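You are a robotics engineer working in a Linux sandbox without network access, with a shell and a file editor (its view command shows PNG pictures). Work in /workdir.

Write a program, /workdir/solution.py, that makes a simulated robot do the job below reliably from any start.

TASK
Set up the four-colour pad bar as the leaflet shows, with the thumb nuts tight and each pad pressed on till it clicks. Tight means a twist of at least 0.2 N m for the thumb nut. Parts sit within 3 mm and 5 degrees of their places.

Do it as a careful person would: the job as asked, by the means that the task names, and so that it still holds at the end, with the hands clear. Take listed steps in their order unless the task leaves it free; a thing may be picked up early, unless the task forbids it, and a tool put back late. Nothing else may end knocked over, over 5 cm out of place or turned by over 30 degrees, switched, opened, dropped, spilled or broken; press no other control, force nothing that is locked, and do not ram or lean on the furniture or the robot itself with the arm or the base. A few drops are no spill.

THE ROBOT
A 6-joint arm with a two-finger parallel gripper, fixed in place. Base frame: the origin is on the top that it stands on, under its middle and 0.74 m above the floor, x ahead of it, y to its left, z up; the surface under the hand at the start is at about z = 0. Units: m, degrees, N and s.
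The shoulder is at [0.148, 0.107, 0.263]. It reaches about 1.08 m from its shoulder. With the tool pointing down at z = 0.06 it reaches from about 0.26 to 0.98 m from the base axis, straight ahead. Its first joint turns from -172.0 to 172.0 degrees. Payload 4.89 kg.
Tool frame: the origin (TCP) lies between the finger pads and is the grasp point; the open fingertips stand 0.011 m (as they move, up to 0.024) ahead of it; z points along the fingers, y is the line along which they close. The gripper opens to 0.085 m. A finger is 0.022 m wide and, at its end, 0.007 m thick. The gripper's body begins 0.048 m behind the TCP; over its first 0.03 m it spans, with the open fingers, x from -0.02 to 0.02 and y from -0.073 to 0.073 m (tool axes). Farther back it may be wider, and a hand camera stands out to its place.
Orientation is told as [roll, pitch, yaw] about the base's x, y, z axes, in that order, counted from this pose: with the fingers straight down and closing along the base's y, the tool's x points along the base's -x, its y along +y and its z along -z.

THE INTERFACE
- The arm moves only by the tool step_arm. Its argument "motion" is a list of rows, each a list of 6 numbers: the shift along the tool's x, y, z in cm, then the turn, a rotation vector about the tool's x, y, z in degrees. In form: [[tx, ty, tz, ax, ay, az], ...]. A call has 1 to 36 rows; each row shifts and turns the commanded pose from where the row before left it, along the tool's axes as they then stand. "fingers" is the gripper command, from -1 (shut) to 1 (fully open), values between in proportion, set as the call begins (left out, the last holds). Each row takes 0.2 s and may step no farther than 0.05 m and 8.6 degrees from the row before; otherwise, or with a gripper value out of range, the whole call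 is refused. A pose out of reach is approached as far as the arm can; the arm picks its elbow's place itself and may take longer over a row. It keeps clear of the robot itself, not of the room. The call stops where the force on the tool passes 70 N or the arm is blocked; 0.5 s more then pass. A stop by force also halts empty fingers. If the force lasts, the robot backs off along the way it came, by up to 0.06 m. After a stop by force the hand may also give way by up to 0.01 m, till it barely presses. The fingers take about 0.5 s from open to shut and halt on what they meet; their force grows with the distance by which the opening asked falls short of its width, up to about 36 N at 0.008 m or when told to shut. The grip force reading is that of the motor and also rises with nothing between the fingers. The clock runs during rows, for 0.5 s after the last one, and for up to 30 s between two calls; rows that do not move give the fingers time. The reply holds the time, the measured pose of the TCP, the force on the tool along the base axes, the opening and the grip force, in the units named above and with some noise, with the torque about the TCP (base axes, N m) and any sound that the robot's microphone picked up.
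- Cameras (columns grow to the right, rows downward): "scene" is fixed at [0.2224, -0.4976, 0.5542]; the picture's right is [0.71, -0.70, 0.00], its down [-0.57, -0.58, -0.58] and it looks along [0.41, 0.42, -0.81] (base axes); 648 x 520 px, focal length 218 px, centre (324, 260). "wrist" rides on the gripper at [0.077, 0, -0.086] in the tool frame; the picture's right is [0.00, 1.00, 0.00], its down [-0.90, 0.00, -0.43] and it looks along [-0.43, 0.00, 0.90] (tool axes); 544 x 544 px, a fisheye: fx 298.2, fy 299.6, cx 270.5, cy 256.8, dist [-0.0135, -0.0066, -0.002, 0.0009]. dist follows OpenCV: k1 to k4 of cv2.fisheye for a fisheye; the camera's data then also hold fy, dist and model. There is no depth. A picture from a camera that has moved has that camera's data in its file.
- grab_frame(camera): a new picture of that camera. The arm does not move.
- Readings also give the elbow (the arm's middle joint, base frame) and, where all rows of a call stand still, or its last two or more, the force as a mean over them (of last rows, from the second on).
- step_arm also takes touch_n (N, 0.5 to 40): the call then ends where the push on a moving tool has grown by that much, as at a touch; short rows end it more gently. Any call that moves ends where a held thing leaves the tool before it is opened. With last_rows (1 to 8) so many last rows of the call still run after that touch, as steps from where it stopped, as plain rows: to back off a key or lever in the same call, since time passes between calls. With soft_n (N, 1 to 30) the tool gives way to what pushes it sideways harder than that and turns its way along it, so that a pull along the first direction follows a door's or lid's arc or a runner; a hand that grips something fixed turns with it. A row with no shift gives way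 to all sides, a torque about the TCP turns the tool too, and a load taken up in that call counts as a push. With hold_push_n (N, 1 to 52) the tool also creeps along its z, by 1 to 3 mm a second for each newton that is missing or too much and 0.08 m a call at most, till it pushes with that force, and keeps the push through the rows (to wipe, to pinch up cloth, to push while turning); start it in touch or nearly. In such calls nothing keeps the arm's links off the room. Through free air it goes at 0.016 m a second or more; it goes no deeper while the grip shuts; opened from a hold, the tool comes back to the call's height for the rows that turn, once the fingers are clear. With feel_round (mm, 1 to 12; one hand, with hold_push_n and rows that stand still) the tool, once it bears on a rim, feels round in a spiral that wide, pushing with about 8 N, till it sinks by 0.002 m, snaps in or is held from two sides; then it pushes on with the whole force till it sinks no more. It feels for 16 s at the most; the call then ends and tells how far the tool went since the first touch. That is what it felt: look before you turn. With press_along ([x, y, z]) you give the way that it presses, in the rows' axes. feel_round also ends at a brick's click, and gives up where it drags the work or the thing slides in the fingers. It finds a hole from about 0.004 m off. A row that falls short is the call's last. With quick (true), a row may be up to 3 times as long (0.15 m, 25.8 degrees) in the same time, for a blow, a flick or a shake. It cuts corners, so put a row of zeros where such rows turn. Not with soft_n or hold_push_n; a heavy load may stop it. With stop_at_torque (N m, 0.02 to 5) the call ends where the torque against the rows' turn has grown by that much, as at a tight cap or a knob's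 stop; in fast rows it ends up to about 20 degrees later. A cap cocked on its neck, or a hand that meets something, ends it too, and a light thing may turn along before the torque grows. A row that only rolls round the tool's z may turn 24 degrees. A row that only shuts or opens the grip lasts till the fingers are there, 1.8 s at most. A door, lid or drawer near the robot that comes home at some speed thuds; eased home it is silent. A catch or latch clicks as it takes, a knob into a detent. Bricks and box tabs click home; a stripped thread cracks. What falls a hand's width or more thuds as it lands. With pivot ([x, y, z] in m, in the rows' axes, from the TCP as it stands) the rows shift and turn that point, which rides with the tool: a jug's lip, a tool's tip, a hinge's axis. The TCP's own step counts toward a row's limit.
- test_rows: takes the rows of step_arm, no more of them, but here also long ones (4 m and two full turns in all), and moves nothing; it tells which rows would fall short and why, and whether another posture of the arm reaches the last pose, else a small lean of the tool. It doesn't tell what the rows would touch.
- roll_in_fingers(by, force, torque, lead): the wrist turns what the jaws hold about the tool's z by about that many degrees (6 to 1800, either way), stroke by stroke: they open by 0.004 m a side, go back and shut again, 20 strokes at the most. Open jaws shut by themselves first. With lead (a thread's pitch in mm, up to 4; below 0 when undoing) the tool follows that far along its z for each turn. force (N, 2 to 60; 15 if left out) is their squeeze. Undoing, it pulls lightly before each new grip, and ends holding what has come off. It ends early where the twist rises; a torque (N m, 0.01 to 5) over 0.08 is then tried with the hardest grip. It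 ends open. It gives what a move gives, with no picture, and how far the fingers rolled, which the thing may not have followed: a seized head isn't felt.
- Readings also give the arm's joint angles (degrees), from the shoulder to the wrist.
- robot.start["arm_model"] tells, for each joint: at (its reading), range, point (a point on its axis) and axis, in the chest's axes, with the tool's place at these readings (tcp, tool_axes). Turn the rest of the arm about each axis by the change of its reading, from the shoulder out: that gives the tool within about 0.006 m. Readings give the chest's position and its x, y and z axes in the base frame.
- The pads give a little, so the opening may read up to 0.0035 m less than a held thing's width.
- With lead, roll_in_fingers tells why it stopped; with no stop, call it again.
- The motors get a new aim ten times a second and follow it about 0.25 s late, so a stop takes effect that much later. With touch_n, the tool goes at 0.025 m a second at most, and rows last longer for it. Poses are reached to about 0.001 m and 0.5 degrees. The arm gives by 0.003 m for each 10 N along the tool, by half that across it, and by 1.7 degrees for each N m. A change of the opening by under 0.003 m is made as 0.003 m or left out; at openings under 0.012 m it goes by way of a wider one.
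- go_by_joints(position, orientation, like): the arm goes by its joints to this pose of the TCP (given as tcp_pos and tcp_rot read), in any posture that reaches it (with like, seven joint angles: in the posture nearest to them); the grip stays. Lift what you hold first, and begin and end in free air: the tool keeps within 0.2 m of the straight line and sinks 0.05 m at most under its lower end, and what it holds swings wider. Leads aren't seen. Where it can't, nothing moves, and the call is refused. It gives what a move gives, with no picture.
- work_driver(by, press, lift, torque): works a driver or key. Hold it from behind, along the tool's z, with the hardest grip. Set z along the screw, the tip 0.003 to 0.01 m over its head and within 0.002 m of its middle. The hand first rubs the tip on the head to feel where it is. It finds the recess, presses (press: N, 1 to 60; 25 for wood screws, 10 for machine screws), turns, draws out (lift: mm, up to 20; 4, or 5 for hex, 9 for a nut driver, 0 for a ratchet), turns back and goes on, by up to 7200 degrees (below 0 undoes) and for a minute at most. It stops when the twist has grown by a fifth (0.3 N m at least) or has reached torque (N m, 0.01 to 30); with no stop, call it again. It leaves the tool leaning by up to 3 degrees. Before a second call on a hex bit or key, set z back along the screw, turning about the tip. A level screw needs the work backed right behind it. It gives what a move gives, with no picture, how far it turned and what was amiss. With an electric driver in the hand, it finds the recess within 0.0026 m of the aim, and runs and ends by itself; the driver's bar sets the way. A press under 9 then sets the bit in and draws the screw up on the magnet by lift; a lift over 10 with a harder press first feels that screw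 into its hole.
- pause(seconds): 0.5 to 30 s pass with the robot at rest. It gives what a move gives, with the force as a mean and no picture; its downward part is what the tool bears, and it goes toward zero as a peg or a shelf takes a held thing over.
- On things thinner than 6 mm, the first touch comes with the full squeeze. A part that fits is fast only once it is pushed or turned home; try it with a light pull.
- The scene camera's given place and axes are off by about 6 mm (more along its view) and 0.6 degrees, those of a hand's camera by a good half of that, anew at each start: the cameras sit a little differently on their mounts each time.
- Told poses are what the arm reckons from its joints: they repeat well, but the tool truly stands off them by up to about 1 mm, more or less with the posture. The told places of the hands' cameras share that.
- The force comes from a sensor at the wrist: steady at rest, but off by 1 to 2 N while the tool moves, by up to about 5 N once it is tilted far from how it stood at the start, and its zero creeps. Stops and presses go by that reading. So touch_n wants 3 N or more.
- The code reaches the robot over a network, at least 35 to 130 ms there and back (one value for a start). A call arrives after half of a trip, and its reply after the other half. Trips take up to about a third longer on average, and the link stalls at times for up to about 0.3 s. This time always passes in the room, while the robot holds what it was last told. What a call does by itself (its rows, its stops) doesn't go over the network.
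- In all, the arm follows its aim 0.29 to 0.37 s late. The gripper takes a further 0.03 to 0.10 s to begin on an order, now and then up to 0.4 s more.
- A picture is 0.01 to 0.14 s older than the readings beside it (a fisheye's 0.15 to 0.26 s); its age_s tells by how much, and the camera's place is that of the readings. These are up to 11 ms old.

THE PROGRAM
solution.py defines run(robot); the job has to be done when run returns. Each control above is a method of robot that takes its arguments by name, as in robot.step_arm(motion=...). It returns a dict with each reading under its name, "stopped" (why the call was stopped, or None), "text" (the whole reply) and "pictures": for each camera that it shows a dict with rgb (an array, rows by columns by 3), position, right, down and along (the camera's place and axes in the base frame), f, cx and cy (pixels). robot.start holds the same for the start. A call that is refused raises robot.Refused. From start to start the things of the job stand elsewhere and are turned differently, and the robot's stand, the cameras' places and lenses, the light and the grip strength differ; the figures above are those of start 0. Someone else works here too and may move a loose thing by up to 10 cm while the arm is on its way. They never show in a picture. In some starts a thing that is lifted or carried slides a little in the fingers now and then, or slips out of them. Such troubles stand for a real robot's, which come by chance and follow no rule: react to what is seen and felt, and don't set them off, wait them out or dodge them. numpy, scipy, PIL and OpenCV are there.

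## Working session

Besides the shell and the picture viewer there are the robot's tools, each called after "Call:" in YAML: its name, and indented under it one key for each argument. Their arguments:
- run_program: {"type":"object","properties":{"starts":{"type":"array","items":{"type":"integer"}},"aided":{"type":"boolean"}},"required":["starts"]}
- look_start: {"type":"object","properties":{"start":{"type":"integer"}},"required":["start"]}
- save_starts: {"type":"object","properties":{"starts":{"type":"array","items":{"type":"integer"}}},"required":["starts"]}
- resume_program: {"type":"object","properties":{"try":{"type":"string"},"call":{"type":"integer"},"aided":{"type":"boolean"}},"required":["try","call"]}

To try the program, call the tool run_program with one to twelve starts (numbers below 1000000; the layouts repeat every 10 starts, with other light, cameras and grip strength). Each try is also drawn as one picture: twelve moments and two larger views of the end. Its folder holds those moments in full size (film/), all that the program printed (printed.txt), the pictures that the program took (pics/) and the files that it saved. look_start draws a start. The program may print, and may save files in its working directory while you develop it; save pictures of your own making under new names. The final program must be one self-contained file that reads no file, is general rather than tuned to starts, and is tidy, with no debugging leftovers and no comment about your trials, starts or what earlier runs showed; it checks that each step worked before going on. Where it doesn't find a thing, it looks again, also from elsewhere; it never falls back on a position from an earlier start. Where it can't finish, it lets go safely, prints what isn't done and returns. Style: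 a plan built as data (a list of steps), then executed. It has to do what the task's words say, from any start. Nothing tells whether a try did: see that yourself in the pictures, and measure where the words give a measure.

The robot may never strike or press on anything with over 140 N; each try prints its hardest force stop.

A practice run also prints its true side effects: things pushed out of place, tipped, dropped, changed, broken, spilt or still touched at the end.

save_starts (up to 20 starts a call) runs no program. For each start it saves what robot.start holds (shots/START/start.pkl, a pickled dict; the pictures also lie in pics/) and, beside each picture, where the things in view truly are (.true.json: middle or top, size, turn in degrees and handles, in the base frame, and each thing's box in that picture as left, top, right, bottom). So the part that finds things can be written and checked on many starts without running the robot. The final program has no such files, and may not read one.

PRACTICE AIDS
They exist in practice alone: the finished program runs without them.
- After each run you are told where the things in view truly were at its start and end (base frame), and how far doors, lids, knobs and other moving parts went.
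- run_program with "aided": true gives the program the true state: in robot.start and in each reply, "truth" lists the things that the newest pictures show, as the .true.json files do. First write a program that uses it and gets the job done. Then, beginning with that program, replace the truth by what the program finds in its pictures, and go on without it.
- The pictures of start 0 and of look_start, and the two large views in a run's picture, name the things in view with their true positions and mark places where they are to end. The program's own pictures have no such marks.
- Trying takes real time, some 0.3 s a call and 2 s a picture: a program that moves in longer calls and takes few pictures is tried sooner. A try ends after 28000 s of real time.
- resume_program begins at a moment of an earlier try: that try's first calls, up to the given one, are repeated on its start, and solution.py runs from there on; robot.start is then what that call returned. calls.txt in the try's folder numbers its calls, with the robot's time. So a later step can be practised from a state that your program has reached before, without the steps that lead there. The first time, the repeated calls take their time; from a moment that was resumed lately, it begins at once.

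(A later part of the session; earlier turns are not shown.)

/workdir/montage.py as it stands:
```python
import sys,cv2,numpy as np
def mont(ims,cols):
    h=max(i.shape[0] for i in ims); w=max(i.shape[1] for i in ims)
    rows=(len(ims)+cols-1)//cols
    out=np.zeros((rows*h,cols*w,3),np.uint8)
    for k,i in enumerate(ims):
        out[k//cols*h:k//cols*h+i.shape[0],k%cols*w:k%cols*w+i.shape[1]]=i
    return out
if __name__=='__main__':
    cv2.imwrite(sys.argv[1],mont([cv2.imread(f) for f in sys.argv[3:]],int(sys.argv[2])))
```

```bash
cd /workdir && ls && wc -l src/* && cat build.sh && cat src/a_geometry.py src/b_shapes.py
```

```text
bars.pkl
build.sh
cal.pkl
core.py
data.py
geo.py
lib0.py
montage.py
pics
runs
shots
solution.py
src
st.py
start0
t1.py
t2.py
t3.py
v
   68 src/a_geometry.py
   98 src/b_shapes.py
  126 src/c_view.py
  118 src/d_fit.py
  131 src/e_find.py
    0 src/z_run.py
  541 total
#!/bin/sh
cd /workdir; cat src/[a-y]_*.py > core.py; cat core.py ${1:-src/z_run.py} > solution.py
"""Sets up the four-colour pad bar: spacers, holders, thumb nuts and pads, in the leaflet's order.

Units are metres, degrees and newtons. Poses are 4 x 4 matrices in the base frame.
"""
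from collections import namedtuple

import cv2
import numpy as np
from scipy.spatial import ConvexHull
from scipy.spatial.transform import Rotation

# ---------------------------------------------------------------- poses

UP = np.array([0.0, 0.0, 1.0])
inv = np.linalg.inv
norm = np.linalg.norm


def shift(x=0.0, y=0.0, z=0.0):
    pose = np.eye(4)
    pose[:3, 3] = x, y, z
    return pose


def turn(x=0.0, y=0.0, z=0.0):
    """The turn by a rotation vector."""
    pose = np.eye(4)
    pose[:3, :3] = Rotation.from_rotvec([x, y, z], degrees=True).as_matrix()
    return pose


def apply(pose, points):
    return np.asarray(points, float) @ pose[:3, :3].T + pose[:3, 3]


def placed(pose, position):
    """The same orientation at another position."""
    pose = pose.copy()
    pose[:3, 3] = position
    return pose


def turn_between(a, b):
    """The rotation vector from a to b, in a's axes."""
    return Rotation.from_matrix(a[:3, :3].T @ b[:3, :3]).as_rotvec(degrees=True)


def heading(vector):
    return np.degrees(np.arctan2(vector[1], vector[0]))


def toward(angle):
    return np.array([np.cos(np.radians(angle)), np.sin(np.radians(angle)), 0.0])


def wrap(angle):
    return (angle + 180) % 360 - 180


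def apart(a, b):
    """The level distance between two points."""
    return norm(np.asarray(a)[:2] - np.asarray(b)[:2])


def lean(pose):
    """The angle between a part's own z and the vertical."""
    return np.degrees(np.arccos(np.clip(pose[2, 2], -1, 1)))


# ---------------------------------------------------------------- the things of the job

COLOURS = ("green", "red", "blue", "yellow")  # the leaflet's order, from the left with the studs in front
SPACER_HEIGHT = {"green": 0.008, "red": 0.020, "blue": 0.012, "yellow": 0.016}
PLATE_LENGTH, PLATE_WIDTH, HOLDER_HEIGHT = 0.093, 0.042, 0.008
STUD_X, PIN_X, PEG_X = 0.0325, 0.0085, -0.0245  # along a plate, from its middle
PEG_HEIGHT, NUT_HEIGHT, NUT_RADIUS = 0.010, 0.013, 0.013
PAD_RADIUS, PAD_FOOT = 0.022, 0.012
BAR_TOP, BAR_FLANGE, STATION_PITCH = 0.025, 0.006, 0.082
STUD_OVER_HOLDER, PIN_OVER_SPACER = 0.017, 0.006
THREAD_MM = 1.25
PAD_PROFILE = {  # (radius, height) of the silicone
    "green": ((0.0205, 0.012), (0.0195, 0.032), (0.010, 0.051), (0.003, 0.056)),
    "red": ((0.0205, 0.012), (0.0195, 0.027), (0.014, 0.040), (0.004, 0.044)),
    "blue": ((0.0205, 0.012), (0.0195, 0.030), (0.012, 0.047), (0.004, 0.052)),
    "yellow": ((0.0205, 0.012), (0.0195, 0.028), (0.013, 0.044), (0.004, 0.048)),
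}


def box(length, width, low, high, x=0.0, y=0.0):
    return np.array([[x + i * length / 2, y + j * width / 2, z]
                     for z in (low, high) for i, j in ((1, 1), (-1, 1), (-1, -1), (1, -1))])


def ring(radius, z, x=0.0, y=0.0, n=32):
    angles = np.arange(n) * 2 * np.pi / n
    return np.stack([x + radius * np.cos(angles), y + radius * np.sin(angles), np.full(n, z)], 1)


def lathe(profile, x=0.0, y=0.0, n=32):
    return np.vstack([ring(radius, z, x, y, n) for radius, z in profile])


def rod(radius, low, high, x=0.0, y=0.0, n=32):
    return lathe(((radius, low), (radius, high)), x, y, n)


class Shape:
    """A thing in its own frame, whose origin lies under its middle.

    body is the convex solid that has the thing's colour, extras are further convex solids, rims are the
    edges of upward faces and holes the rims of holes, both anticlockwise.
    """

    def __init__(self, kind, colour, body, extras=(), rims=(), holes=()):
        self.kind, self.colour, self.body, self.rims, self.holes = kind, colour, body, rims, holes
        self.solids = [body, *extras]
        self.planes = [np.unique(ConvexHull(solid).equations.round(9), axis=0) for solid in self.solids]
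        self.corners = np.vstack(self.solids)
        self.height = body[:, 2].max()
        self.width = np.ptp(self.corners[:, 1])
        self.middle = np.array([0, 0, self.height / 2])
        self.is_plate = kind in ("spacer", "holder")
        self.name = f"{colour} {kind}" if kind in ("spacer", "pad") else kind


def plate(kind, colour, height, extras=()):
    body = box(PLATE_LENGTH, PLATE_WIDTH, 0, height)
    return Shape(kind, colour, body, extras, [body[4:]], [ring(0.0043, height, STUD_X), ring(0.0033, height, PIN_X)])


def station_frame(colour):
    """Where a station's spacer lies, in the bar's frame (x to the right, y to the back)."""
    return shift((COLOURS.index(colour) - 1.5) * STATION_PITCH, 0, BAR_TOP) @ turn(z=-90)


def bar_shape():
    flange, block = box(0.370, 0.109, 0, BAR_FLANGE), box(0.322, 0.093, BAR_FLANGE, BAR_TOP)
    extras = [block]
    for colour, height in SPACER_HEIGHT.items():
        extras.append(apply(station_frame(colour), rod(0.004, 0, height + HOLDER_HEIGHT + STUD_OVER_HOLDER, STUD_X, n=12)))
        extras.append(apply(station_frame(colour), rod(0.003, 0, height + PIN_OVER_SPACER, PIN_X, n=12)))
    return Shape("bar", "steel", flange, extras, [flange[4:], block[4:]])


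SPACERS = {colour: plate("spacer", colour, height) for colour, height in SPACER_HEIGHT.items()}
HOLDER = plate("holder", "steel", HOLDER_HEIGHT, [rod(0.006, HOLDER_HEIGHT, HOLDER_HEIGHT + PEG_HEIGHT, PEG_X, n=12)])
NUT = Shape("nut", "yellow", rod(NUT_RADIUS, 0, NUT_HEIGHT), (), [ring(NUT_RADIUS, NUT_HEIGHT)], [ring(0.0042, NUT_HEIGHT)])
PADS = {colour: Shape("pad", colour, lathe(profile), [rod(PAD_RADIUS, 0, PAD_FOOT)]) for colour, profile in PAD_PROFILE.items()}
BAR = bar_shape()


class Thing:
    """A shape at a pose."""

    def __init__(self, shape, pose, doubt=0.0):
        self.shape, self.pose, self.doubt = shape, pose, doubt

    @property
    def middle(self):
        return apply(self.pose, self.shape.middle)

    def distance(self, points):
        """A lower bound of each point's distance from the thing, below zero inside it."""
        local = apply(inv(self.pose), points)
        return np.min([(local @ p[:, :3].T + p[:, 3]).max(-1) for p in self.shape.planes], 0)
```

```bash
cd /workdir && cat src/c_view.py src/d_fit.py
```

```text
# ---------------------------------------------------------------- pictures

CAMERA_MOUNT = shift(0.077, 0, -0.086) @ turn(y=-25.52) @ turn(z=90)  # as told, in the tool frame
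LENS_RADIUS = 315  # pixels; the fisheye is dark farther out


def tip_reach(gap):
    """How far the fingertips stand ahead of the TCP."""
    return np.interp(gap, (0, 0.026, 0.042, 0.05, 0.06, 0.085), (0.0242, 0.024, 0.0225, 0.0213, 0.019, 0.0112))


def hand_solids(gap):
    """The fingers, their links and the palm as convex solids in the tool frame."""
    tip, inner = tip_reach(gap), gap / 2

    def section(half, near, far, z):
        return [[x, y, z] for x in (-half, half) for y in (near, far)]

    finger = section(0.011, inner, inner + 0.007, tip) + section(0.011, inner, inner + 0.008, tip - 0.02)
    root = finger[4:] + section(0.014, inner, inner + 0.016, tip - 0.038)
    link = (root[4:] + section(0.014, inner, inner + 0.032, tip - 0.048)
            + section(0.02, 0.01, 0.069, -0.075))
    solids = [np.array(solid) * [1, side, 1] for solid in (finger, root, link) for side in (-1, 1)]
    return solids + [box(0.075, 0.085, -0.085, -0.064)]


def tint(rgb):
    """Red against green and green against blue, which shade leaves alone, and the brightness."""
    logs = np.log(rgb + 6.0)
    return np.stack([logs[..., 0] - logs[..., 1], logs[..., 1] - logs[..., 2], logs[..., 1]], -1)


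def sample(image, pixels):
    pixels = pixels.astype(np.float32)
    flat = pixels.reshape(len(pixels), -1, 2)
    values = cv2.remap(image, flat[..., 0], flat[..., 1], cv2.INTER_LINEAR)
    return values.reshape(pixels.shape[:-1] + image.shape[2:])


class View:
    """A picture, sorted into colours, with the camera that took it."""

    def __init__(self, picture, mount=None, gap=0.085):
        self.rgb = picture["rgb"].astype(np.float32)
        self.focal = np.array([picture["f"], picture.get("fy", picture["f"])])
        self.centre = np.array([picture["cx"], picture["cy"]])
        self.dist = picture.get("dist")
        axes = np.array([picture["right"], picture["down"], picture["along"]]).T
        self.pose = shift(*picture["position"])
        self.pose[:3, :3] = Rotation.from_matrix(axes).as_matrix()
        self.open = np.full(self.rgb.shape[:2], mount is None, np.uint8)
        if mount is not None:
            self.tool = self.pose @ inv(CAMERA_MOUNT)
            self.pose = self.tool @ mount
            cv2.circle(self.open, tuple(int(c) for c in self.centre), LENS_RADIUS, 1, -1)
            for solid in hand_solids(gap):
                self.open &= 1 - self.mask(apply(self.tool, solid), 3)
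        self.sort_colours()

    def sort_colours(self):
        tints = tint(cv2.GaussianBlur(self.rgb, (0, 0), 0.9))
        some = tints[::3, ::3][self.open[::3, ::3] > 0]
        beige = some[(some[:, 1] > 0.1) & (some[:, 1] < 0.35) & (some[:, 0] > -0.02) & (some[:, 0] < 0.16) & (some[:, 2] > 4.2)]
        table = np.median(beige, 0) if len(beige) > 100 else np.array([0.07, 0.2, 5.0])
        red, warm, light = np.moveaxis(tints - table, -1, 0)
        self.light = light.astype(np.float32)
        self.colours = {name: mask.astype(np.float32) for name, mask in {
            "table": (abs(red) < 0.06) & (warm > -0.09) & (warm < 0.12) & (light > -1.3),
            "steel": (red > -0.2) & (red < 0.03) & (warm > -0.38) & (warm < -0.09) & (light > -1.2),
            "green": (red < -0.16) & (warm > 0.08),
            "red": (red > 0.17) & (warm < 0.15),
            "blue": (red < -0.14) & (warm < -0.34),
            "yellow": (red > -0.16) & (red < 0.3) & (warm > 0.14),
        }.items()}

    @property
    def eye(self):
        return self.pose[:3, 3]

    def project(self, points, pose=None):
        pose = self.pose if pose is None else pose
        local = (np.asarray(points) - pose[:3, 3]) @ pose[:3, :3]
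        if self.dist is None:
            return self.centre + self.focal * local[..., :2] / np.maximum(local[..., 2:], 1e-3)
        off_axis = norm(local[..., :2], axis=-1, keepdims=True) + 1e-12
        angle = np.minimum(np.arctan2(off_axis, local[..., 2:]), 1.5)
        bent = angle * np.polyval([*self.dist[::-1], 1], angle ** 2)
        return self.centre + self.focal * local[..., :2] * bent / off_axis

    def silhouette(self, solid):
        """The corners of a convex solid's outline, anticlockwise as seen."""
        rays = solid - self.eye
        along = rays.mean(0)
        across = np.cross(along, [0.31, 0.95, 0.02])
        flat = rays @ np.array([across, np.cross(across, along) / norm(along)]).T / np.maximum(rays @ along, 1e-6)[:, None]
        return solid[cv2.convexHull((1000 * flat).astype(np.float32), returnPoints=False)[:, 0]]

    def mask(self, solid, grow=0):
        """The pixels that a convex solid covers."""
        outline = np.round(8 * self.project(along_loop(self.silhouette(solid), 0.008)[0])).astype(np.int32)
        mask = cv2.fillPoly(np.zeros(self.rgb.shape[:2], np.uint8), [outline], 1, shift=3)
        if grow:
            cv2.polylines(mask, [outline], True, int(grow > 0), 2 * abs(grow), shift=3)
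        return mask

    def without(self, things):
        """The pixels that neither the hand nor these things cover."""
        free = self.open.copy()
        for thing in things:
            for solid in thing.shape.solids:
                free &= 1 - self.mask(apply(thing.pose, solid), 1)
        return free


def along_loop(corners, spacing):
    """Points along a closed polygon and its direction at each."""
    sides = np.roll(corners, -1, 0) - corners
    lengths = norm(sides, axis=1) + 1e-12
    ends = np.cumsum(lengths)
    count = int(np.clip(ends[-1] / spacing, 16, 240))
    at = (np.arange(count) + 0.5) * ends[-1] / count
    side = np.searchsorted(ends, at)
    ways = sides[side] / lengths[side, None]
    return corners[side] + ways * (at - ends[side] + lengths[side])[:, None], ways


# ---------------------------------------------------------------- fitting a shape to pictures

ON_TABLE = (0.01, 0.01, 0, 0, 0, 10)  # how free a pose is along and about x, y and z
Edges = namedtuple("Edges", "points normals pixels weights")


def model_edges(view, thing):
    """Points on the edges that a camera sees of a thing, in its frame: (points, directions, is outline, weight)."""
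    shape, to_own = thing.shape, inv(thing.pose)
    eye = apply(to_own, view.eye)
    spacing = max(3 * norm(eye) / view.focal[0], 0.0008)
    groups = []
    if shape.kind != "bar":
        points, ways = along_loop(apply(to_own, view.silhouette(apply(thing.pose, shape.body))), spacing)
        mirrors = shape.kind == "holder"
        keep = points[:, 2] > shape.height - 1e-5 if mirrors else np.ones(len(points), bool)
        groups.append((points[keep], ways[keep], True, 1.0))
    for rim in shape.rims:
        points, ways = along_loop(rim, spacing)
        side_shows = np.sum(np.cross(ways, UP) * (eye - points), 1) > 0
        if eye[2] > rim[0, 2]:
            groups.append((points[side_shows], ways[side_shows], False, 0.5))
            if shape.kind == "bar":
                groups.append((points[~side_shows], ways[~side_shows], False, 1.0))
    groups += [(*along_loop(hole, spacing / 2), False, 1.0) for hole in shape.holes if eye[2] > hole[0, 2]]
    return [group for group in groups if len(group[0])]


def hidden(eye, points, shape):
    """Which points a shape's further solids hide from the eye, all in the shape's frame."""
    result = np.zeros(len(points), bool)
    for planes in shape.planes[1:]:
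        start = points @ planes[:, :3].T + planes[:, 3] + 0.0002
        rate = (eye - points) @ planes[:, :3].T + 1e-12
        crossing = -start / rate
        enters = np.where(rate < 0, crossing, 0).max(1)
        result |= np.maximum(enters, 0) < np.where(rate > 0, crossing, 1).min(1)
    return result


def match_edges(view, thing, reach, free):
    """Looks across each model edge, up to reach pixels either way, for the edge in the picture."""
    found = [(np.zeros((0, 3)), np.zeros((0, 2)), np.zeros((0, 2)), np.zeros(0))]
    offsets = np.arange(-2 * reach - 4, 2 * reach + 5) / 2
    for points, ways, is_outline, weight in model_edges(view, thing):
        pixels = view.project(apply(thing.pose, points))
        tangents = view.project(apply(thing.pose, points + 1e-4 * ways)) - pixels
        tangents /= norm(tangents, axis=1, keepdims=True) + 1e-12
        normals = tangents[:, ::-1] * [-1, 1]
        lines = pixels[:, None] + normals[:, None] * offsets[:, None]
        profile = sum(sample(view.rgb, lines + tangents[:, None] * step) for step in (-1, 0, 1)) / 3
        slope = norm(profile[:, 6:-2] - profile[:, 2:-6], axis=2) / 2
        score = slope * np.exp(-0.5 * (offsets[4:-4] / reach) ** 2)
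        if is_outline:
            colour = sample(view.colours[thing.shape.colour], lines)
            score *= 0.1 + np.clip(colour[:, :-8] - colour[:, 8:], 0, 1)
        peaks = np.pad((slope[:, 1:-1] >= slope[:, :-2]) & (slope[:, 1:-1] > slope[:, 2:]), ((0, 0), (1, 1)))
        best = np.clip(np.argmax(score * peaks, 1), 1, slope.shape[1] - 2)
        rows = np.arange(len(points))
        before, at, after = (slope[rows, best + k] for k in (-1, 0, 1))
        offset = offsets[4 + best] + 0.25 * (before - after) / np.minimum(before - 2 * at + after, -1e-6)
        strength = weight * np.clip((score * peaks)[rows, best] / 12, 0, 1)
        keep = (strength > 0.15 * weight) & (sample(free, lines).min(1) > 0)
        keep &= ~hidden(apply(inv(thing.pose), view.eye), points, thing.shape)
        found.append([x[keep] for x in (points, normals, pixels + normals * offset[:, None], strength)])
    return Edges(*(np.concatenate(column) for column in zip(*found)))


def nudge(pose, change, axes=np.eye(4)):
    """A pose shifted and turned about its own origin, along and about the given axes."""
    frame = placed(axes, pose[:3, 3])
    return frame @ shift(*change[:3]) @ turn(*change[3:]) @ inv(frame) @ pose


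def fit_all(views, things, freedom=ON_TABLE, reaches=(6, 3, 2), axes=np.eye(4), others=(), mount_freedom=(0,) * 6):
    """Moves things, and if allowed the camera on its mount, till the models' edges lie on those seen.

    Returns the moved things and for each the share of its edge points that found their edge.
    """
    things = [Thing(thing.shape, thing.pose) for thing in things]
    scale = np.concatenate([*[freedom] * len(things), mount_freedom])
    frees = [view.without(others) for view in views]
    total = np.zeros(len(scale))

    def levers(points, pull, frame):
        return np.hstack([pull @ frame[:3, :3], np.radians(np.cross(points - frame[:3, 3], pull)) @ frame[:3, :3]])

    for reach in reaches:
        matches = [(view, k, match_edges(view, thing, reach, free))
                   for view, free in zip(views, frees) for k, thing in enumerate(things)]
        for _ in range(4):
            normal, gradient, hits = np.eye(len(scale)), -total, [[] for _ in things]
            for view, k, edges in matches:
                points = apply(things[k].pose, edges.points)
                across = np.sum(edges.normals * (view.project(points + 1e-5 * np.eye(4, 3)[:, None]) - edges.pixels), 2)
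                miss, pull = across[3], (across[:3] - across[3]).T / 1e-5
                rows = np.zeros((len(miss), len(scale)))
                rows[:, 6 * k:6 * k + 6] = levers(points, pull, placed(axes, things[k].pose[:3, 3]))
                rows[:, -6:] = -levers(points, pull, view.pose)
                rows *= scale
                weighted = rows.T * edges.weights / (1 + (4 * miss / reach) ** 2)
                normal, gradient = normal + weighted @ rows, gradient - weighted @ miss
                hits[k].extend(abs(miss) < 1)
            step = np.linalg.solve(normal, gradient)
            total += step
            *changes, camera = (step * scale).reshape(-1, 6)
            for thing, change in zip(things, changes):
                thing.pose = nudge(thing.pose, change, axes)
            for view in views:
                view.pose = nudge(view.pose, camera, view.pose)
    return things, [np.sum(h) / max(len(h), 12) for h in hits]


def fit(views, thing, **options):
    things, support = fit_all(views, [thing], **options)
    return things[0], support[0]
```

```bash
cd /workdir && cat src/e_find.py && cat data.py t1.py t2.py t3.py
```

```text
# ---------------------------------------------------------------- finding things in a picture

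def top_down(view, image, middle, half, cell, z):
    """An image laid onto the level plane at height z, and the places of its cells."""
    steps = np.arange(-half, half, cell)
    places = np.stack([*np.meshgrid(middle[0] + steps, middle[1] + steps), np.full((len(steps),) * 2, z)], -1)
    return sample(image, view.project(places)), places


def stencil(length, width, angle, cell, border):
    """Weights that reward a filled rectangle (a disc, if there is no length) in empty surroundings."""
    half = int((np.hypot(length, width) / 2 + border) / cell) + 2
    x, y = np.meshgrid(*[np.arange(-half, half + 1) * cell] * 2)
    c, s, _ = toward(angle)
    outside = np.maximum(abs(c * x + s * y) - length / 2, abs(c * y - s * x) - width / 2) if length else np.hypot(x, y) - width / 2
    inner, outer = outside < 0, (outside > border / 3) & (outside < border)
    return (inner / inner.sum() - outer / outer.sum()).astype(np.float32)


def best_places(evidence, places, length, width, cell, border, least, most):
    """The poses at which a stencil fits the evidence best."""
    if evidence.clip(0).sum() * cell ** 2 < 0.3 * width * max(length, width):
        return []
    angles = np.arange(0, 180, min(10, 1.5 / length)) if length else [0]
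    scores = np.array([cv2.filter2D(evidence, -1, stencil(length, width, a, cell, border)) for a in angles])
    best, poses = scores.max(0), []
    while len(poses) < most and best.max() > least:
        row, column = np.unravel_index(best.argmax(), best.shape)
        poses.append(shift(*places[row, column, :2]) @ turn(z=angles[scores[:, row, column].argmax()]))
        cv2.circle(best, (int(column), int(row)), int(0.8 * width / cell), 0, -1)
    return poses


def darkness(view, points, around):
    """How much darker the picture is at some points than at others."""
    spots, ground = (sample(view.light, view.project(p)) for p in (points, around))
    return np.median(ground) - spots.mean()


def hole_contrast(view, thing):
    """How dark a thing's holes are against the face around them."""
    values = []
    for hole in thing.shape.holes:
        middle = hole.mean(0)
        inside, around = (apply(thing.pose, middle + k * (hole - middle)) for k in (0.5, 1.9))
        values.append(darkness(view, inside, around))
    return np.mean(values)


def likeness(view, thing, free):
    """How a thing's picture bears it out: the share of it in sight, of its own colour, and of table around it."""
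    shape = thing.shape
    face = shape.body[4:] if shape.kind == "holder" else shape.body
    inside = view.mask(apply(thing.pose, face), -1) > 0
    whole = apply(thing.pose, shape.corners)
    around = (view.mask(whole, 5) > view.mask(whole, 2)) & (free > 0)
    seen = inside & (free > 0)
    if seen.sum() < 20 or around.sum() < 20:
        return 0.0, 0.0, 0.0
    in_sight = sample(free, view.project(whole)).mean()
    return in_sight, view.colours[shape.colour][seen].mean(), view.colours["table"][around].mean()


def find_bar(view):
    """The bar as a single picture shows it, or None."""
    cell = 0.004
    middle = view.eye + view.pose[:3, 2] * 0.4 * view.eye[2]
    evidence, places = top_down(view, (view.colours["steel"] + 0.5 * (1 - view.colours["table"] - view.colours["steel"])) * view.open
                                + 0.5 * (1 - view.open), middle, 0.7, cell, 0.012)
    for pose in best_places(evidence, places, 0.37, 0.109, cell, 0.03, 0.45, 3):
        bar, _ = fit([view], Thing(BAR, pose), reaches=(8, 4, 2))
        in_sight, filled, table = likeness(view, bar, view.open)
        if in_sight > 0.6 and filled > 0.7 and table > 0.45:
            return bar
    return None


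LYING_LEAN, LYING_AXIS = 97.0, 0.0233  # a pad on its side: its lean and the height of its foot's middle


def lying(shape, middle, direction):
    """The pose of a pad that lies on its side with its tip in a direction."""
    pose = turn(z=direction) @ turn(y=LYING_LEAN)
    foot = middle - pose[:3, 2] * shape.height / 2
    return placed(pose, [foot[0], foot[1], LYING_AXIS])


def overlap(view, thing, free):
    """The overlap of a thing's body with the patch of its colour there: shared area over joint area."""
    body = apply(thing.pose, thing.shape.body)
    inside = (view.mask(body) & free) > 0
    seen = (view.colours[thing.shape.colour] * (view.mask(body, 6) & free)) > 0
    return (inside & seen).sum() / max((inside | seen).sum(), 1)


def settle(view, shape, pose, free):
    """The best fit of a shape near a rough pose: which end of a plate has the holes, how a pad lies."""
    thing, _ = fit([view], Thing(shape, pose))
    if shape.is_plate:
        ends = [thing, Thing(shape, thing.pose @ turn(z=180))]
        return fit([view], max(ends, key=lambda end: hole_contrast(view, end)), reaches=(3, 2))[0]
    if shape.kind == "pad":
        tries = [Thing(shape, lying(shape, pose[:3, 3] - 0.003 * toward(a), a)) for a in range(0, 360, 20)]
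        tries.sort(key=lambda t: -overlap(view, t, free))
        fits = [fit([view], t, freedom=(0.01, 0.01, 0, 0, 0, 30), reaches=(6, 4, 2))[0] for t in tries[:3]]
        return max([thing] + fits, key=lambda t: overlap(view, t, free) + 0.02 * (t is thing))
    return thing


def find_parts(view, shapes, fixed):
    """The loose parts of these shapes that a picture shows on the table; fixed things are left out."""
    cell, parts = 0.002, []
    free = view.without(fixed)
    unexplained = free.copy()
    middle = view.eye + view.pose[:3, 2] * 0.4 * view.eye[2]
    for shape in sorted(shapes, key=lambda s: (s.kind == "holder", -s.width, not s.is_plate)):
        z = shape.height / 2 if shape.kind == "pad" else shape.height
        evidence, places = top_down(view, view.colours[shape.colour] * unexplained, middle, min(0.4, 1.2 * view.eye[2]), cell, z)
        length = PLATE_LENGTH if shape.is_plate else 0
        width = 0.04 if shape.kind == "pad" else shape.width
        for pose in best_places(evidence, places, length, width, cell, 0.012, 0.35, 8 if shape in (HOLDER, NUT) else 3):
            part = settle(view, shape, pose, free)
            in_sight, filled, table = likeness(view, part, free)
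            part.marks = (in_sight, filled, table, hole_contrast(view, part) if shape.holes else overlap(view, part, free))
            if in_sight > 0.7 and filled > 0.6 and table > 0.45 and all(apart(part.middle, p.middle) > 0.02 for p in parts):
                part.doubt = norm(part.middle - view.eye) ** 2 / (view.eye[2] * in_sight ** 3)
                parts.append(part)
                unexplained &= view.without([part])
    return parts

import pickle,json,glob,numpy as np
STARTS=[0,1,2,3,4,6,7,8,9,15]
def L(s,n): return pickle.load(open(f'/workdir/runs/004_start{s}/{n}.pkl','rb'))
def truth(s):
    T=json.load(open(f'/workdir/shots/{s%10}/pics/000_scene.true.json'))['things']
    out=[]
    for t in T:
        h=round(t['size'][2]*1000)
        if t['name']=='spacer block': k=('spacer',{8:'green',12:'blue',16:'yellow',20:'red'}[h])
        elif t['name']=='silicone pad': k=('pad',{56:'green',52:'blue',48:'yellow',44:'red'}[h])
        elif t['name']=='pad holder': k=('holder','steel')
        elif t['name']=='thumb nut': k=('nut','brass')
        else: continue
        out.append(dict(kind=k[0],colour=k[1],p=np.array(t['centre']),yaw=t['yaw'],tilt=t['tilt']))
    return out
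from core import *
from data import *
import time
from montage import mont
def draw(v,things,scale=1):
    im=cv2.resize(v.rgb.astype(np.uint8)[:,:,::-1],None,fx=scale,fy=scale,interpolation=cv2.INTER_CUBIC)
    for t in things:
        for pts,ways,o,w in model_edges(v,t):
            for u in v.project(apply(t.pose,pts)): cv2.circle(im,tuple(np.round(((u+.5)*scale-.5)*8).astype(int).tolist()),5,(0,0,255) if o else (255,0,255),-1,shift=3)
    return im
if __name__=='__main__':
  bars={}
  for s in STARTS:
    out=[]
    for n in ('s0','s1','s2','s3','s4','s5','scene'):
        v=View(L(s,n),None if n=='scene' else CAMERA_MOUNT); t=time.time(); b=find_bar(v)
        out.append(None if b is None else (*b.pose[:2,3].round(3).tolist(),round(heading(b.pose[:,0])%180)))
        if b is not None and n in('s1','s4'): bars[s]=b.pose
    print(s,out,round(time.time()-t,2))
  pickle.dump(bars,open('bars.pkl','wb'))
  for s in range(20):
    st=pickle.load(open(f'shots/{s}/start.pkl','rb'))['pictures']
    print(s,[None if b is None else b.pose[:2,3].round(3).tolist() for b in (find_bar(View(st['scene'])),find_bar(View(st['wrist'],CAMERA_MOUNT)))],end='; ')
from t1 import *
import core
np.set_printoptions(precision=2,suppress=True,linewidth=200)
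bars=pickle.load(open('bars.pkl','rb'))
def front(views,bar):
    sc=[]
    for k in (0,180):
        p=bar.pose@turn(z=k); s=0
        for v in views:
            for c in COLOURS:
                f=p@station_frame(c)
                s+=darkness(v,apply(f,ring(.002,.003,STUD_X)),apply(f,ring(.012,0,STUD_X)))+darkness(v,apply(f,ring(.0015,.003,PIN_X)),apply(f,ring(.012,0,PIN_X)))
        sc.append(s)
    return Thing(BAR,bar.pose@turn(z=180*int(np.argmax(sc)))),sc
if __name__=='__main__':
  cal={};ims=[]
  for s in STARTS:
    names=[f's{i}' for i in range(6)]+[f'h{i}' for i in range(16)]
    V=[View(L(s,n),CAMERA_MOUNT) for n in names]
    b=Thing(BAR,bars[s])
    t=time.time()
    b,sup=fit(V[:6],b,reaches=(8,5,3),mount_freedom=(.004,)*3+(.5,)*3)
    M=inv(V[0].tool)@V[0].pose
    V=[View(L(s,n),M) for n in names]; V=[v for v in V if apart(v.eye,b.middle)<.25]
    b,sc=front(V,b)
    b,sup=fit(V,b,reaches=(4,2,2),mount_freedom=(.004,)*3+(.5,)*3)
    M=inv(V[0].tool)@V[0].pose; cal[s]=(M,b.pose)
    print(s,len(V),round(sup,2),b.pose[:2,3]*1000,heading(b.pose[:,0]).round(2),(M[:3,3]-CAMERA_MOUNT[:3,3])*1000,turn_between(CAMERA_MOUNT,M),np.array(sc),round(time.time()-t,1))
    # per-edge outward residual in mm, by edge and by viewing side
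    rows={}
    for v in V:
        m=match_edges(v,b,2,v.open); P=m.points; e=apply(inv(b.pose),v.eye)
        r=-np.sum(m.normals*(v.project(apply(b.pose,P))-m.pixels),1)
        hl=np.where(P[:,2]>.02,BAR.rims[1][0,0],BAR.rims[0][0,0]); end=abs(abs(P[:,0])-hl)<1e-6
        out=np.where(end[:,None],np.sign(P)*[1,0,0],np.sign(P)*[0,1,0])
        g=np.sum(m.normals*(v.project(apply(b.pose,P+out*.001))-v.project(apply(b.pose,P))),1)
        gz=np.sum(m.normals*(v.project(apply(b.pose,P+UP*.001))-v.project(apply(b.pose,P))),1)
        near=np.sum(out*(e-P),1)>0
        for i in range(len(P)): rows.setdefault(('top' if P[i,2]>.02 else 'fl','end' if end[i] else 'long'),[]).append((g[i],gz[i],r[i],near[i],m.weights[i]))
    o=[]
    for k in sorted(rows):
        A=np.array(rows[k]); f=A[A[:,3]==0]; n=A[A[:,3]==1]
        x=least_squares(lambda x:f[:,:2]@x-f[:,2],[0,0],loss='cauchy',f_scale=.3).x
        o.append(f'{k} far {x} near {np.median(n[:,2]/n[:,0]) if len(n) else 0:.2f}')
    print('    ',*o)
    if s in (0,3,6,8): v=min(V,key=lambda v:apart(v.eye,b.middle)+v.eye[2]); ims.append(draw(v,[b],2)[:700])
  pickle.dump(cal,open('cal.pkl','wb')); cv2.imwrite('v/a.png',mont(ims,2))
from t2 import *
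ALL=[*SPACERS.values(),HOLDER,NUT,*PADS.values()]
def match(p,T):
    c=[t for t in T if t['kind']==p.shape.kind and (t['colour']==p.shape.colour or p.shape.kind=='nut')]
    t=min(c,key=lambda t:apart(t['p'],p.middle)); return t,apart(t['p'],p.middle)
if __name__=='__main__':
  cal={}
  for s in STARTS:
    T=truth(s); t0=time.time()
    names=[f's{i}' for i in range(6)]+[f'h{i}' for i in range(16)]
    V=[View(L(s,n),CAMERA_MOUNT) for n in names]
    b=Thing(BAR,bars[s]); P=[]
    for v in V[:6]:
        for p in find_parts(v,ALL,[b]):
            t,d=match(p,T)
            if d>.02: print('  false',s,p.shape.name,p.middle,np.array(p.marks))
            P.append(p)
    P.sort(key=lambda p:p.doubt); K=[]
    for p in P:
        if all(apart(p.middle,k.middle)>.028 for k in K): K.append(p)
    t1=time.time()-t0
    pl=[k for k in K if k.shape.kind=='spacer' and match(k,T)[1]<.02]
    pl,sup=fit_all(V[:6],pl,reaches=(8,5,3),mount_freedom=(.004,)*3+(.5,)*3)
    M6=inv(V[0].tool)@V[0].pose
    V=[View(L(s,n),M6) for n in names]
    pl=[k for k in K if k.shape.is_plate and match(k,T)[1]<.02]
    pl,sup=fit_all(V,pl,reaches=(6,3,2,2),mount_freedom=(.004,)*3+(.5,)*3)
    M=inv(V[0].tool)@V[0].pose
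    e=np.array([(p.middle-match(p,T)[0]['p'])[:2]*1000 for p in pl])
    print(s,len(K),round(t1,1),'M6',(M6[:3,3]-CAMERA_MOUNT[:3,3])*1000,turn_between(CAMERA_MOUNT,M6),'M',(M[:3,3]-CAMERA_MOUNT[:3,3])*1000,turn_between(CAMERA_MOUNT,M),'sup',round(np.mean(sup),2),'err',e.mean(0),e.std(0))
    cal[s]=(M,[(p.shape.name,p.pose) for p in pl])
  pickle.dump(cal,open('cal.pkl','wb'))
```

View /workdir/start0/pics/000_scene.png

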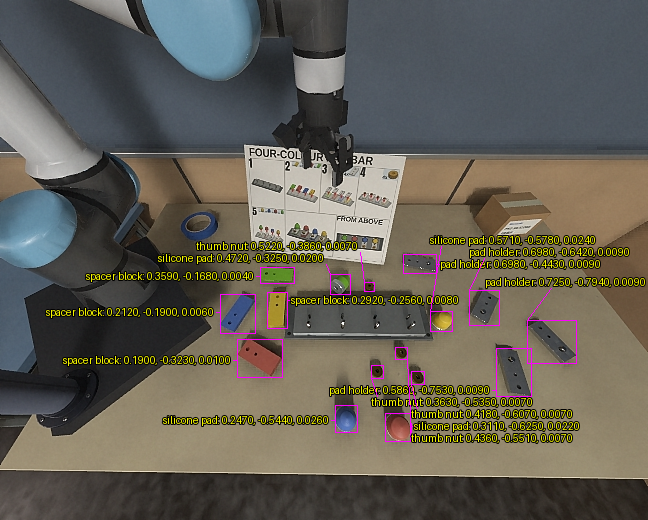

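```bash
cd /workdir && ls v runs runs/004_start0 runs/003_start5 | head -120; cat lib0.py; cat runs/004_start0/calls.txt | head -20
```

```text
runs:
002_start5
003_start5
004_start0
004_start1
004_start15
004_start2
004_start3
004_start4
004_start6
004_start7
004_start8
004_start9
005_start0

runs/003_start5:
calls.txt
film
film.png
leaf0.pkl
leaf0.png
leaf1.pkl
leaf1.png
leaf2.pkl
leaf2.png
leaf3.pkl
leaf3.png
p0.pkl
p0.png
p1.pkl
p1.png
p2.pkl
p2.png
p3.pkl
p3.png
p4.pkl
p4.png
p5.pkl
p5.png
p6.pkl
p6.png
p7.pkl
p7.png
pics
printed.txt
solution.py

runs/004_start0:
again0.pkl
again0.png
again1.pkl
again1.png
calls.txt
film
film.png
h0.pkl
h0.png
h1.pkl
h1.png
h10.pkl
h10.png
h11.pkl
h11.png
h12.pkl
h12.png
h13.pkl
h13.png
h14.pkl
h14.png
h15.pkl
h15.png
h2.pkl
h2.png
h3.pkl
h3.png
h4.pkl
h4.png
h5.pkl
h5.png
h6.pkl
h6.png
h7.pkl
h7.png
h8.pkl
h8.png
h9.pkl
h9.png
pics
printed.txt
s0.pkl
s0.png
s1.pkl
s1.png
s2.pkl
s2.png
s3.pkl
s3.png
s4.pkl
s4.png
s5.pkl
s5.png
scene.pkl
scene.png
solution.py
truth.json

v:
a.png
b.png
c.png
import numpy as np, cv2, pickle, json
from scipy.spatial.transform import Rotation as Rot
R0=np.diag([-1.,1.,-1.])
def rot_of(rpy): return Rot.from_euler('xyz',rpy,degrees=True).as_matrix()@R0
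def rpy_of(R): return Rot.from_matrix(R@R0.T).as_euler('xyz',degrees=True)
def Rz(a): return Rot.from_euler('z',a,degrees=True).as_matrix()
def down(yaw): return Rz(yaw)@R0
class Arm:
    def __init__(s,robot):
        s.r=robot; s.last=robot.start; s.p=np.array(s.last['tcp_pos']); s.R=rot_of(s.last['tcp_rot']); s.n=0
    def rows(s,p,R,step=.045,turn=8.):
        rv=Rot.from_matrix(s.R.T@R).as_rotvec()
        n=int(max(1,np.ceil(np.linalg.norm(p-s.p)/step),np.ceil(np.degrees(np.linalg.norm(rv))/turn)))
        out=[];Rc=s.R
        for i in range(n):
            out.append(list(Rc.T@(p-s.p)/n*100)+list(np.degrees(rv)/n)); Rc=Rc@Rot.from_rotvec(rv/n).as_matrix()
        return [[float(x) for x in r] for r in out]
    def go(s,p,R=None,step=.045,turn=8.,still=0,**kw):
        p=np.array(p,float); R=s.R if R is None else R
        rows=s.rows(p,R,step,turn)+[[0]*6]*still
        for i in range(0,len(rows),36): s.last=s.r.step_arm(motion=rows[i:i+36],**kw)
        if s.last['stopped']: s.sync()
        else: s.p,s.R=p,R
        return s.last
    def sync(s): s.p=np.array(s.last['tcp_pos']); s.R=rot_of(s.last['tcp_rot'])
    def show(s,tag=''):
        l=s.last; print(tag,'t',l['t'],l['tcp_pos'],l['tcp_rot'],'F',l['wrist_force'],'T',l['torque'],'gap',l['finger_gap'],l['grasp_force'],l['stopped'],'| cmd',s.p.round(4), [x for x in l['text'].split('\n') if x.split(':')[0] not in ('t','tcp_pos','tcp_rot','wrist_force','torque','finger_gap','grasp_force','joint angles','elbow','chest position','chest axes')])
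    def pic(s,name,cam='wrist'):
        r=s.r.grab_frame(camera=cam); p=dict(r['pictures'][cam]); p['tcp_pos']=r.get('tcp_pos'); p['tcp_rot']=r.get('tcp_rot'); p['truth']=r.get('truth'); p['gap']=r.get('finger_gap')
        pickle.dump(p,open(name+'.pkl','wb')); cv2.imwrite(name+'.png',p['rgb'][:,:,::-1]); return p
1 0.9 s step_arm
2 3.5 s step_arm
3 3.5 s grab_frame
4 5.8 s step_arm
5 5.9 s grab_frame
6 8.4 s step_arm
7 8.5 s grab_frame
8 11.7 s step_arm
9 15.4 s step_arm
10 15.4 s grab_frame
11 18.0 s step_arm
12 18.1 s grab_frame
13 20.4 s step_arm
14 20.5 s grab_frame
15 20.6 s grab_frame
16 20.7 s grab_frame
17 20.7 s grab_frame
18 23.1 s step_arm
19 23.1 s grab_frame
20 26.5 s step_arm
```

```bash
cd /workdir && python3 montage.py v/a.png 3 runs/004_start0/s0.png runs/004_start0/s1.png runs/004_start0/s2.png runs/004_start0/s3.png runs/004_start0/s4.png runs/004_start0/s5.png; cat runs/004_start0/solution.py | tail -50
```

```text
        rv=Rot.from_matrix(s.R.T@R).as_rotvec()
        n=int(max(1,np.ceil(np.linalg.norm(p-s.p)/step),np.ceil(np.degrees(np.linalg.norm(rv))/turn)))
        out=[];Rc=s.R
        for i in range(n):
            out.append(list(Rc.T@(p-s.p)/n*100)+list(np.degrees(rv)/n)); Rc=Rc@Rot.from_rotvec(rv/n).as_matrix()
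        return [[float(x) for x in r] for r in out]
    def go(s,p,R=None,step=.045,turn=8.,still=0,**kw):
        p=np.array(p,float); R=s.R if R is None else R
        rows=s.rows(p,R,step,turn)+[[0]*6]*still
        for i in range(0,len(rows),36): s.last=s.r.step_arm(motion=rows[i:i+36],**kw)
        if s.last['stopped']: s.sync()
        else: s.p,s.R=p,R
        return s.last
    def sync(s): s.p=np.array(s.last['tcp_pos']); s.R=rot_of(s.last['tcp_rot'])
    def show(s,tag=''):
        l=s.last; print(tag,'t',l['t'],l['tcp_pos'],l['tcp_rot'],'F',l['wrist_force'],'T',l['torque'],'gap',l['finger_gap'],l['grasp_force'],l['stopped'],'| cmd',s.p.round(4), [x for x in l['text'].split('\n') if x.split(':')[0] not in ('t','tcp_pos','tcp_rot','wrist_force','torque','finger_gap','grasp_force','joint angles','elbow','chest position','chest axes')])
    def pic(s,name,cam='wrist'):
        r=s.r.grab_frame(camera=cam); p=dict(r['pictures'][cam]); p['tcp_pos']=r.get('tcp_pos'); p['tcp_rot']=r.get('tcp_rot'); p['truth']=r.get('truth'); p['gap']=r.get('finger_gap')
        pickle.dump(p,open(name+'.pkl','wb')); cv2.imwrite(name+'.png',p['rgb'][:,:,::-1]); return p
def run(robot):
    a=Arm(robot)
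    T=robot.start['truth']; T=T['things'] if isinstance(T,dict) else T
    json.dump(T,open('truth.json','w'))
    C=np.array([t['centre'] for t in T]); m=C.mean(0)
    u=np.linalg.svd((C-m)[:,:2])[2][0]
    if u@m[:2]<0: u=-u
    base=np.degrees(np.arctan2(u[1],u[0]))
    rng=np.random.default_rng(int(abs(a.p[0])*1e4))
    def goyaw(p,yaw,tilt=0):
        y0=rpy_of(a.R)[2]
        if abs((yaw-y0+180)%360-180)>100: a.go((a.p+p)/2,down(base))
        a.go(p,down(yaw),still=3)
    a.go([a.p[0],a.p[1],.33])
    k=0
    for yaw in (base+90,base-90):
        for s in (-.22,0,.24) if yaw>base else (.24,0,-.22):
            c=m[:2]+u*s; r=np.linalg.norm(c-[.06,0]); c=np.array([.06,0])+(c-[.06,0])/r*np.clip(r,.33,.86)
            goyaw(np.array([*c,.33]),yaw); a.pic(f's{k}'); k+=1
    a.pic('again0'); a.pic('again1'); a.pic('scene','scene')
    order=np.argsort((C-m)[:,:2]@u)
    for n,i in enumerate(order):
        c=C[i,:2]+rng.normal(0,.01,2); r=np.linalg.norm(c-[.06,0]); c=np.array([.06,0])+(c-[.06,0])/r*np.clip(r,.28,.88)
        goyaw(np.array([*c,.15]),base+rng.uniform(-60,60)); a.pic(f'h{n}')
        if a.last['stopped']: a.show('stopped')
    a.go([*m[:2],.2],down(base))
    for i in (order[0],order[-1]):
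        for yaw in (0,90,-90,160):
            b=np.degrees(np.arctan2(C[i,1],C[i,0]-.06))
            r=robot.test_rows(motion=a.rows(np.array([*C[i,:2],.2]),down(b+yaw),1,60)+[[0,0,17.5,0,0,0]])
            print(C[i],yaw,r['text'],list(r.keys()))
```

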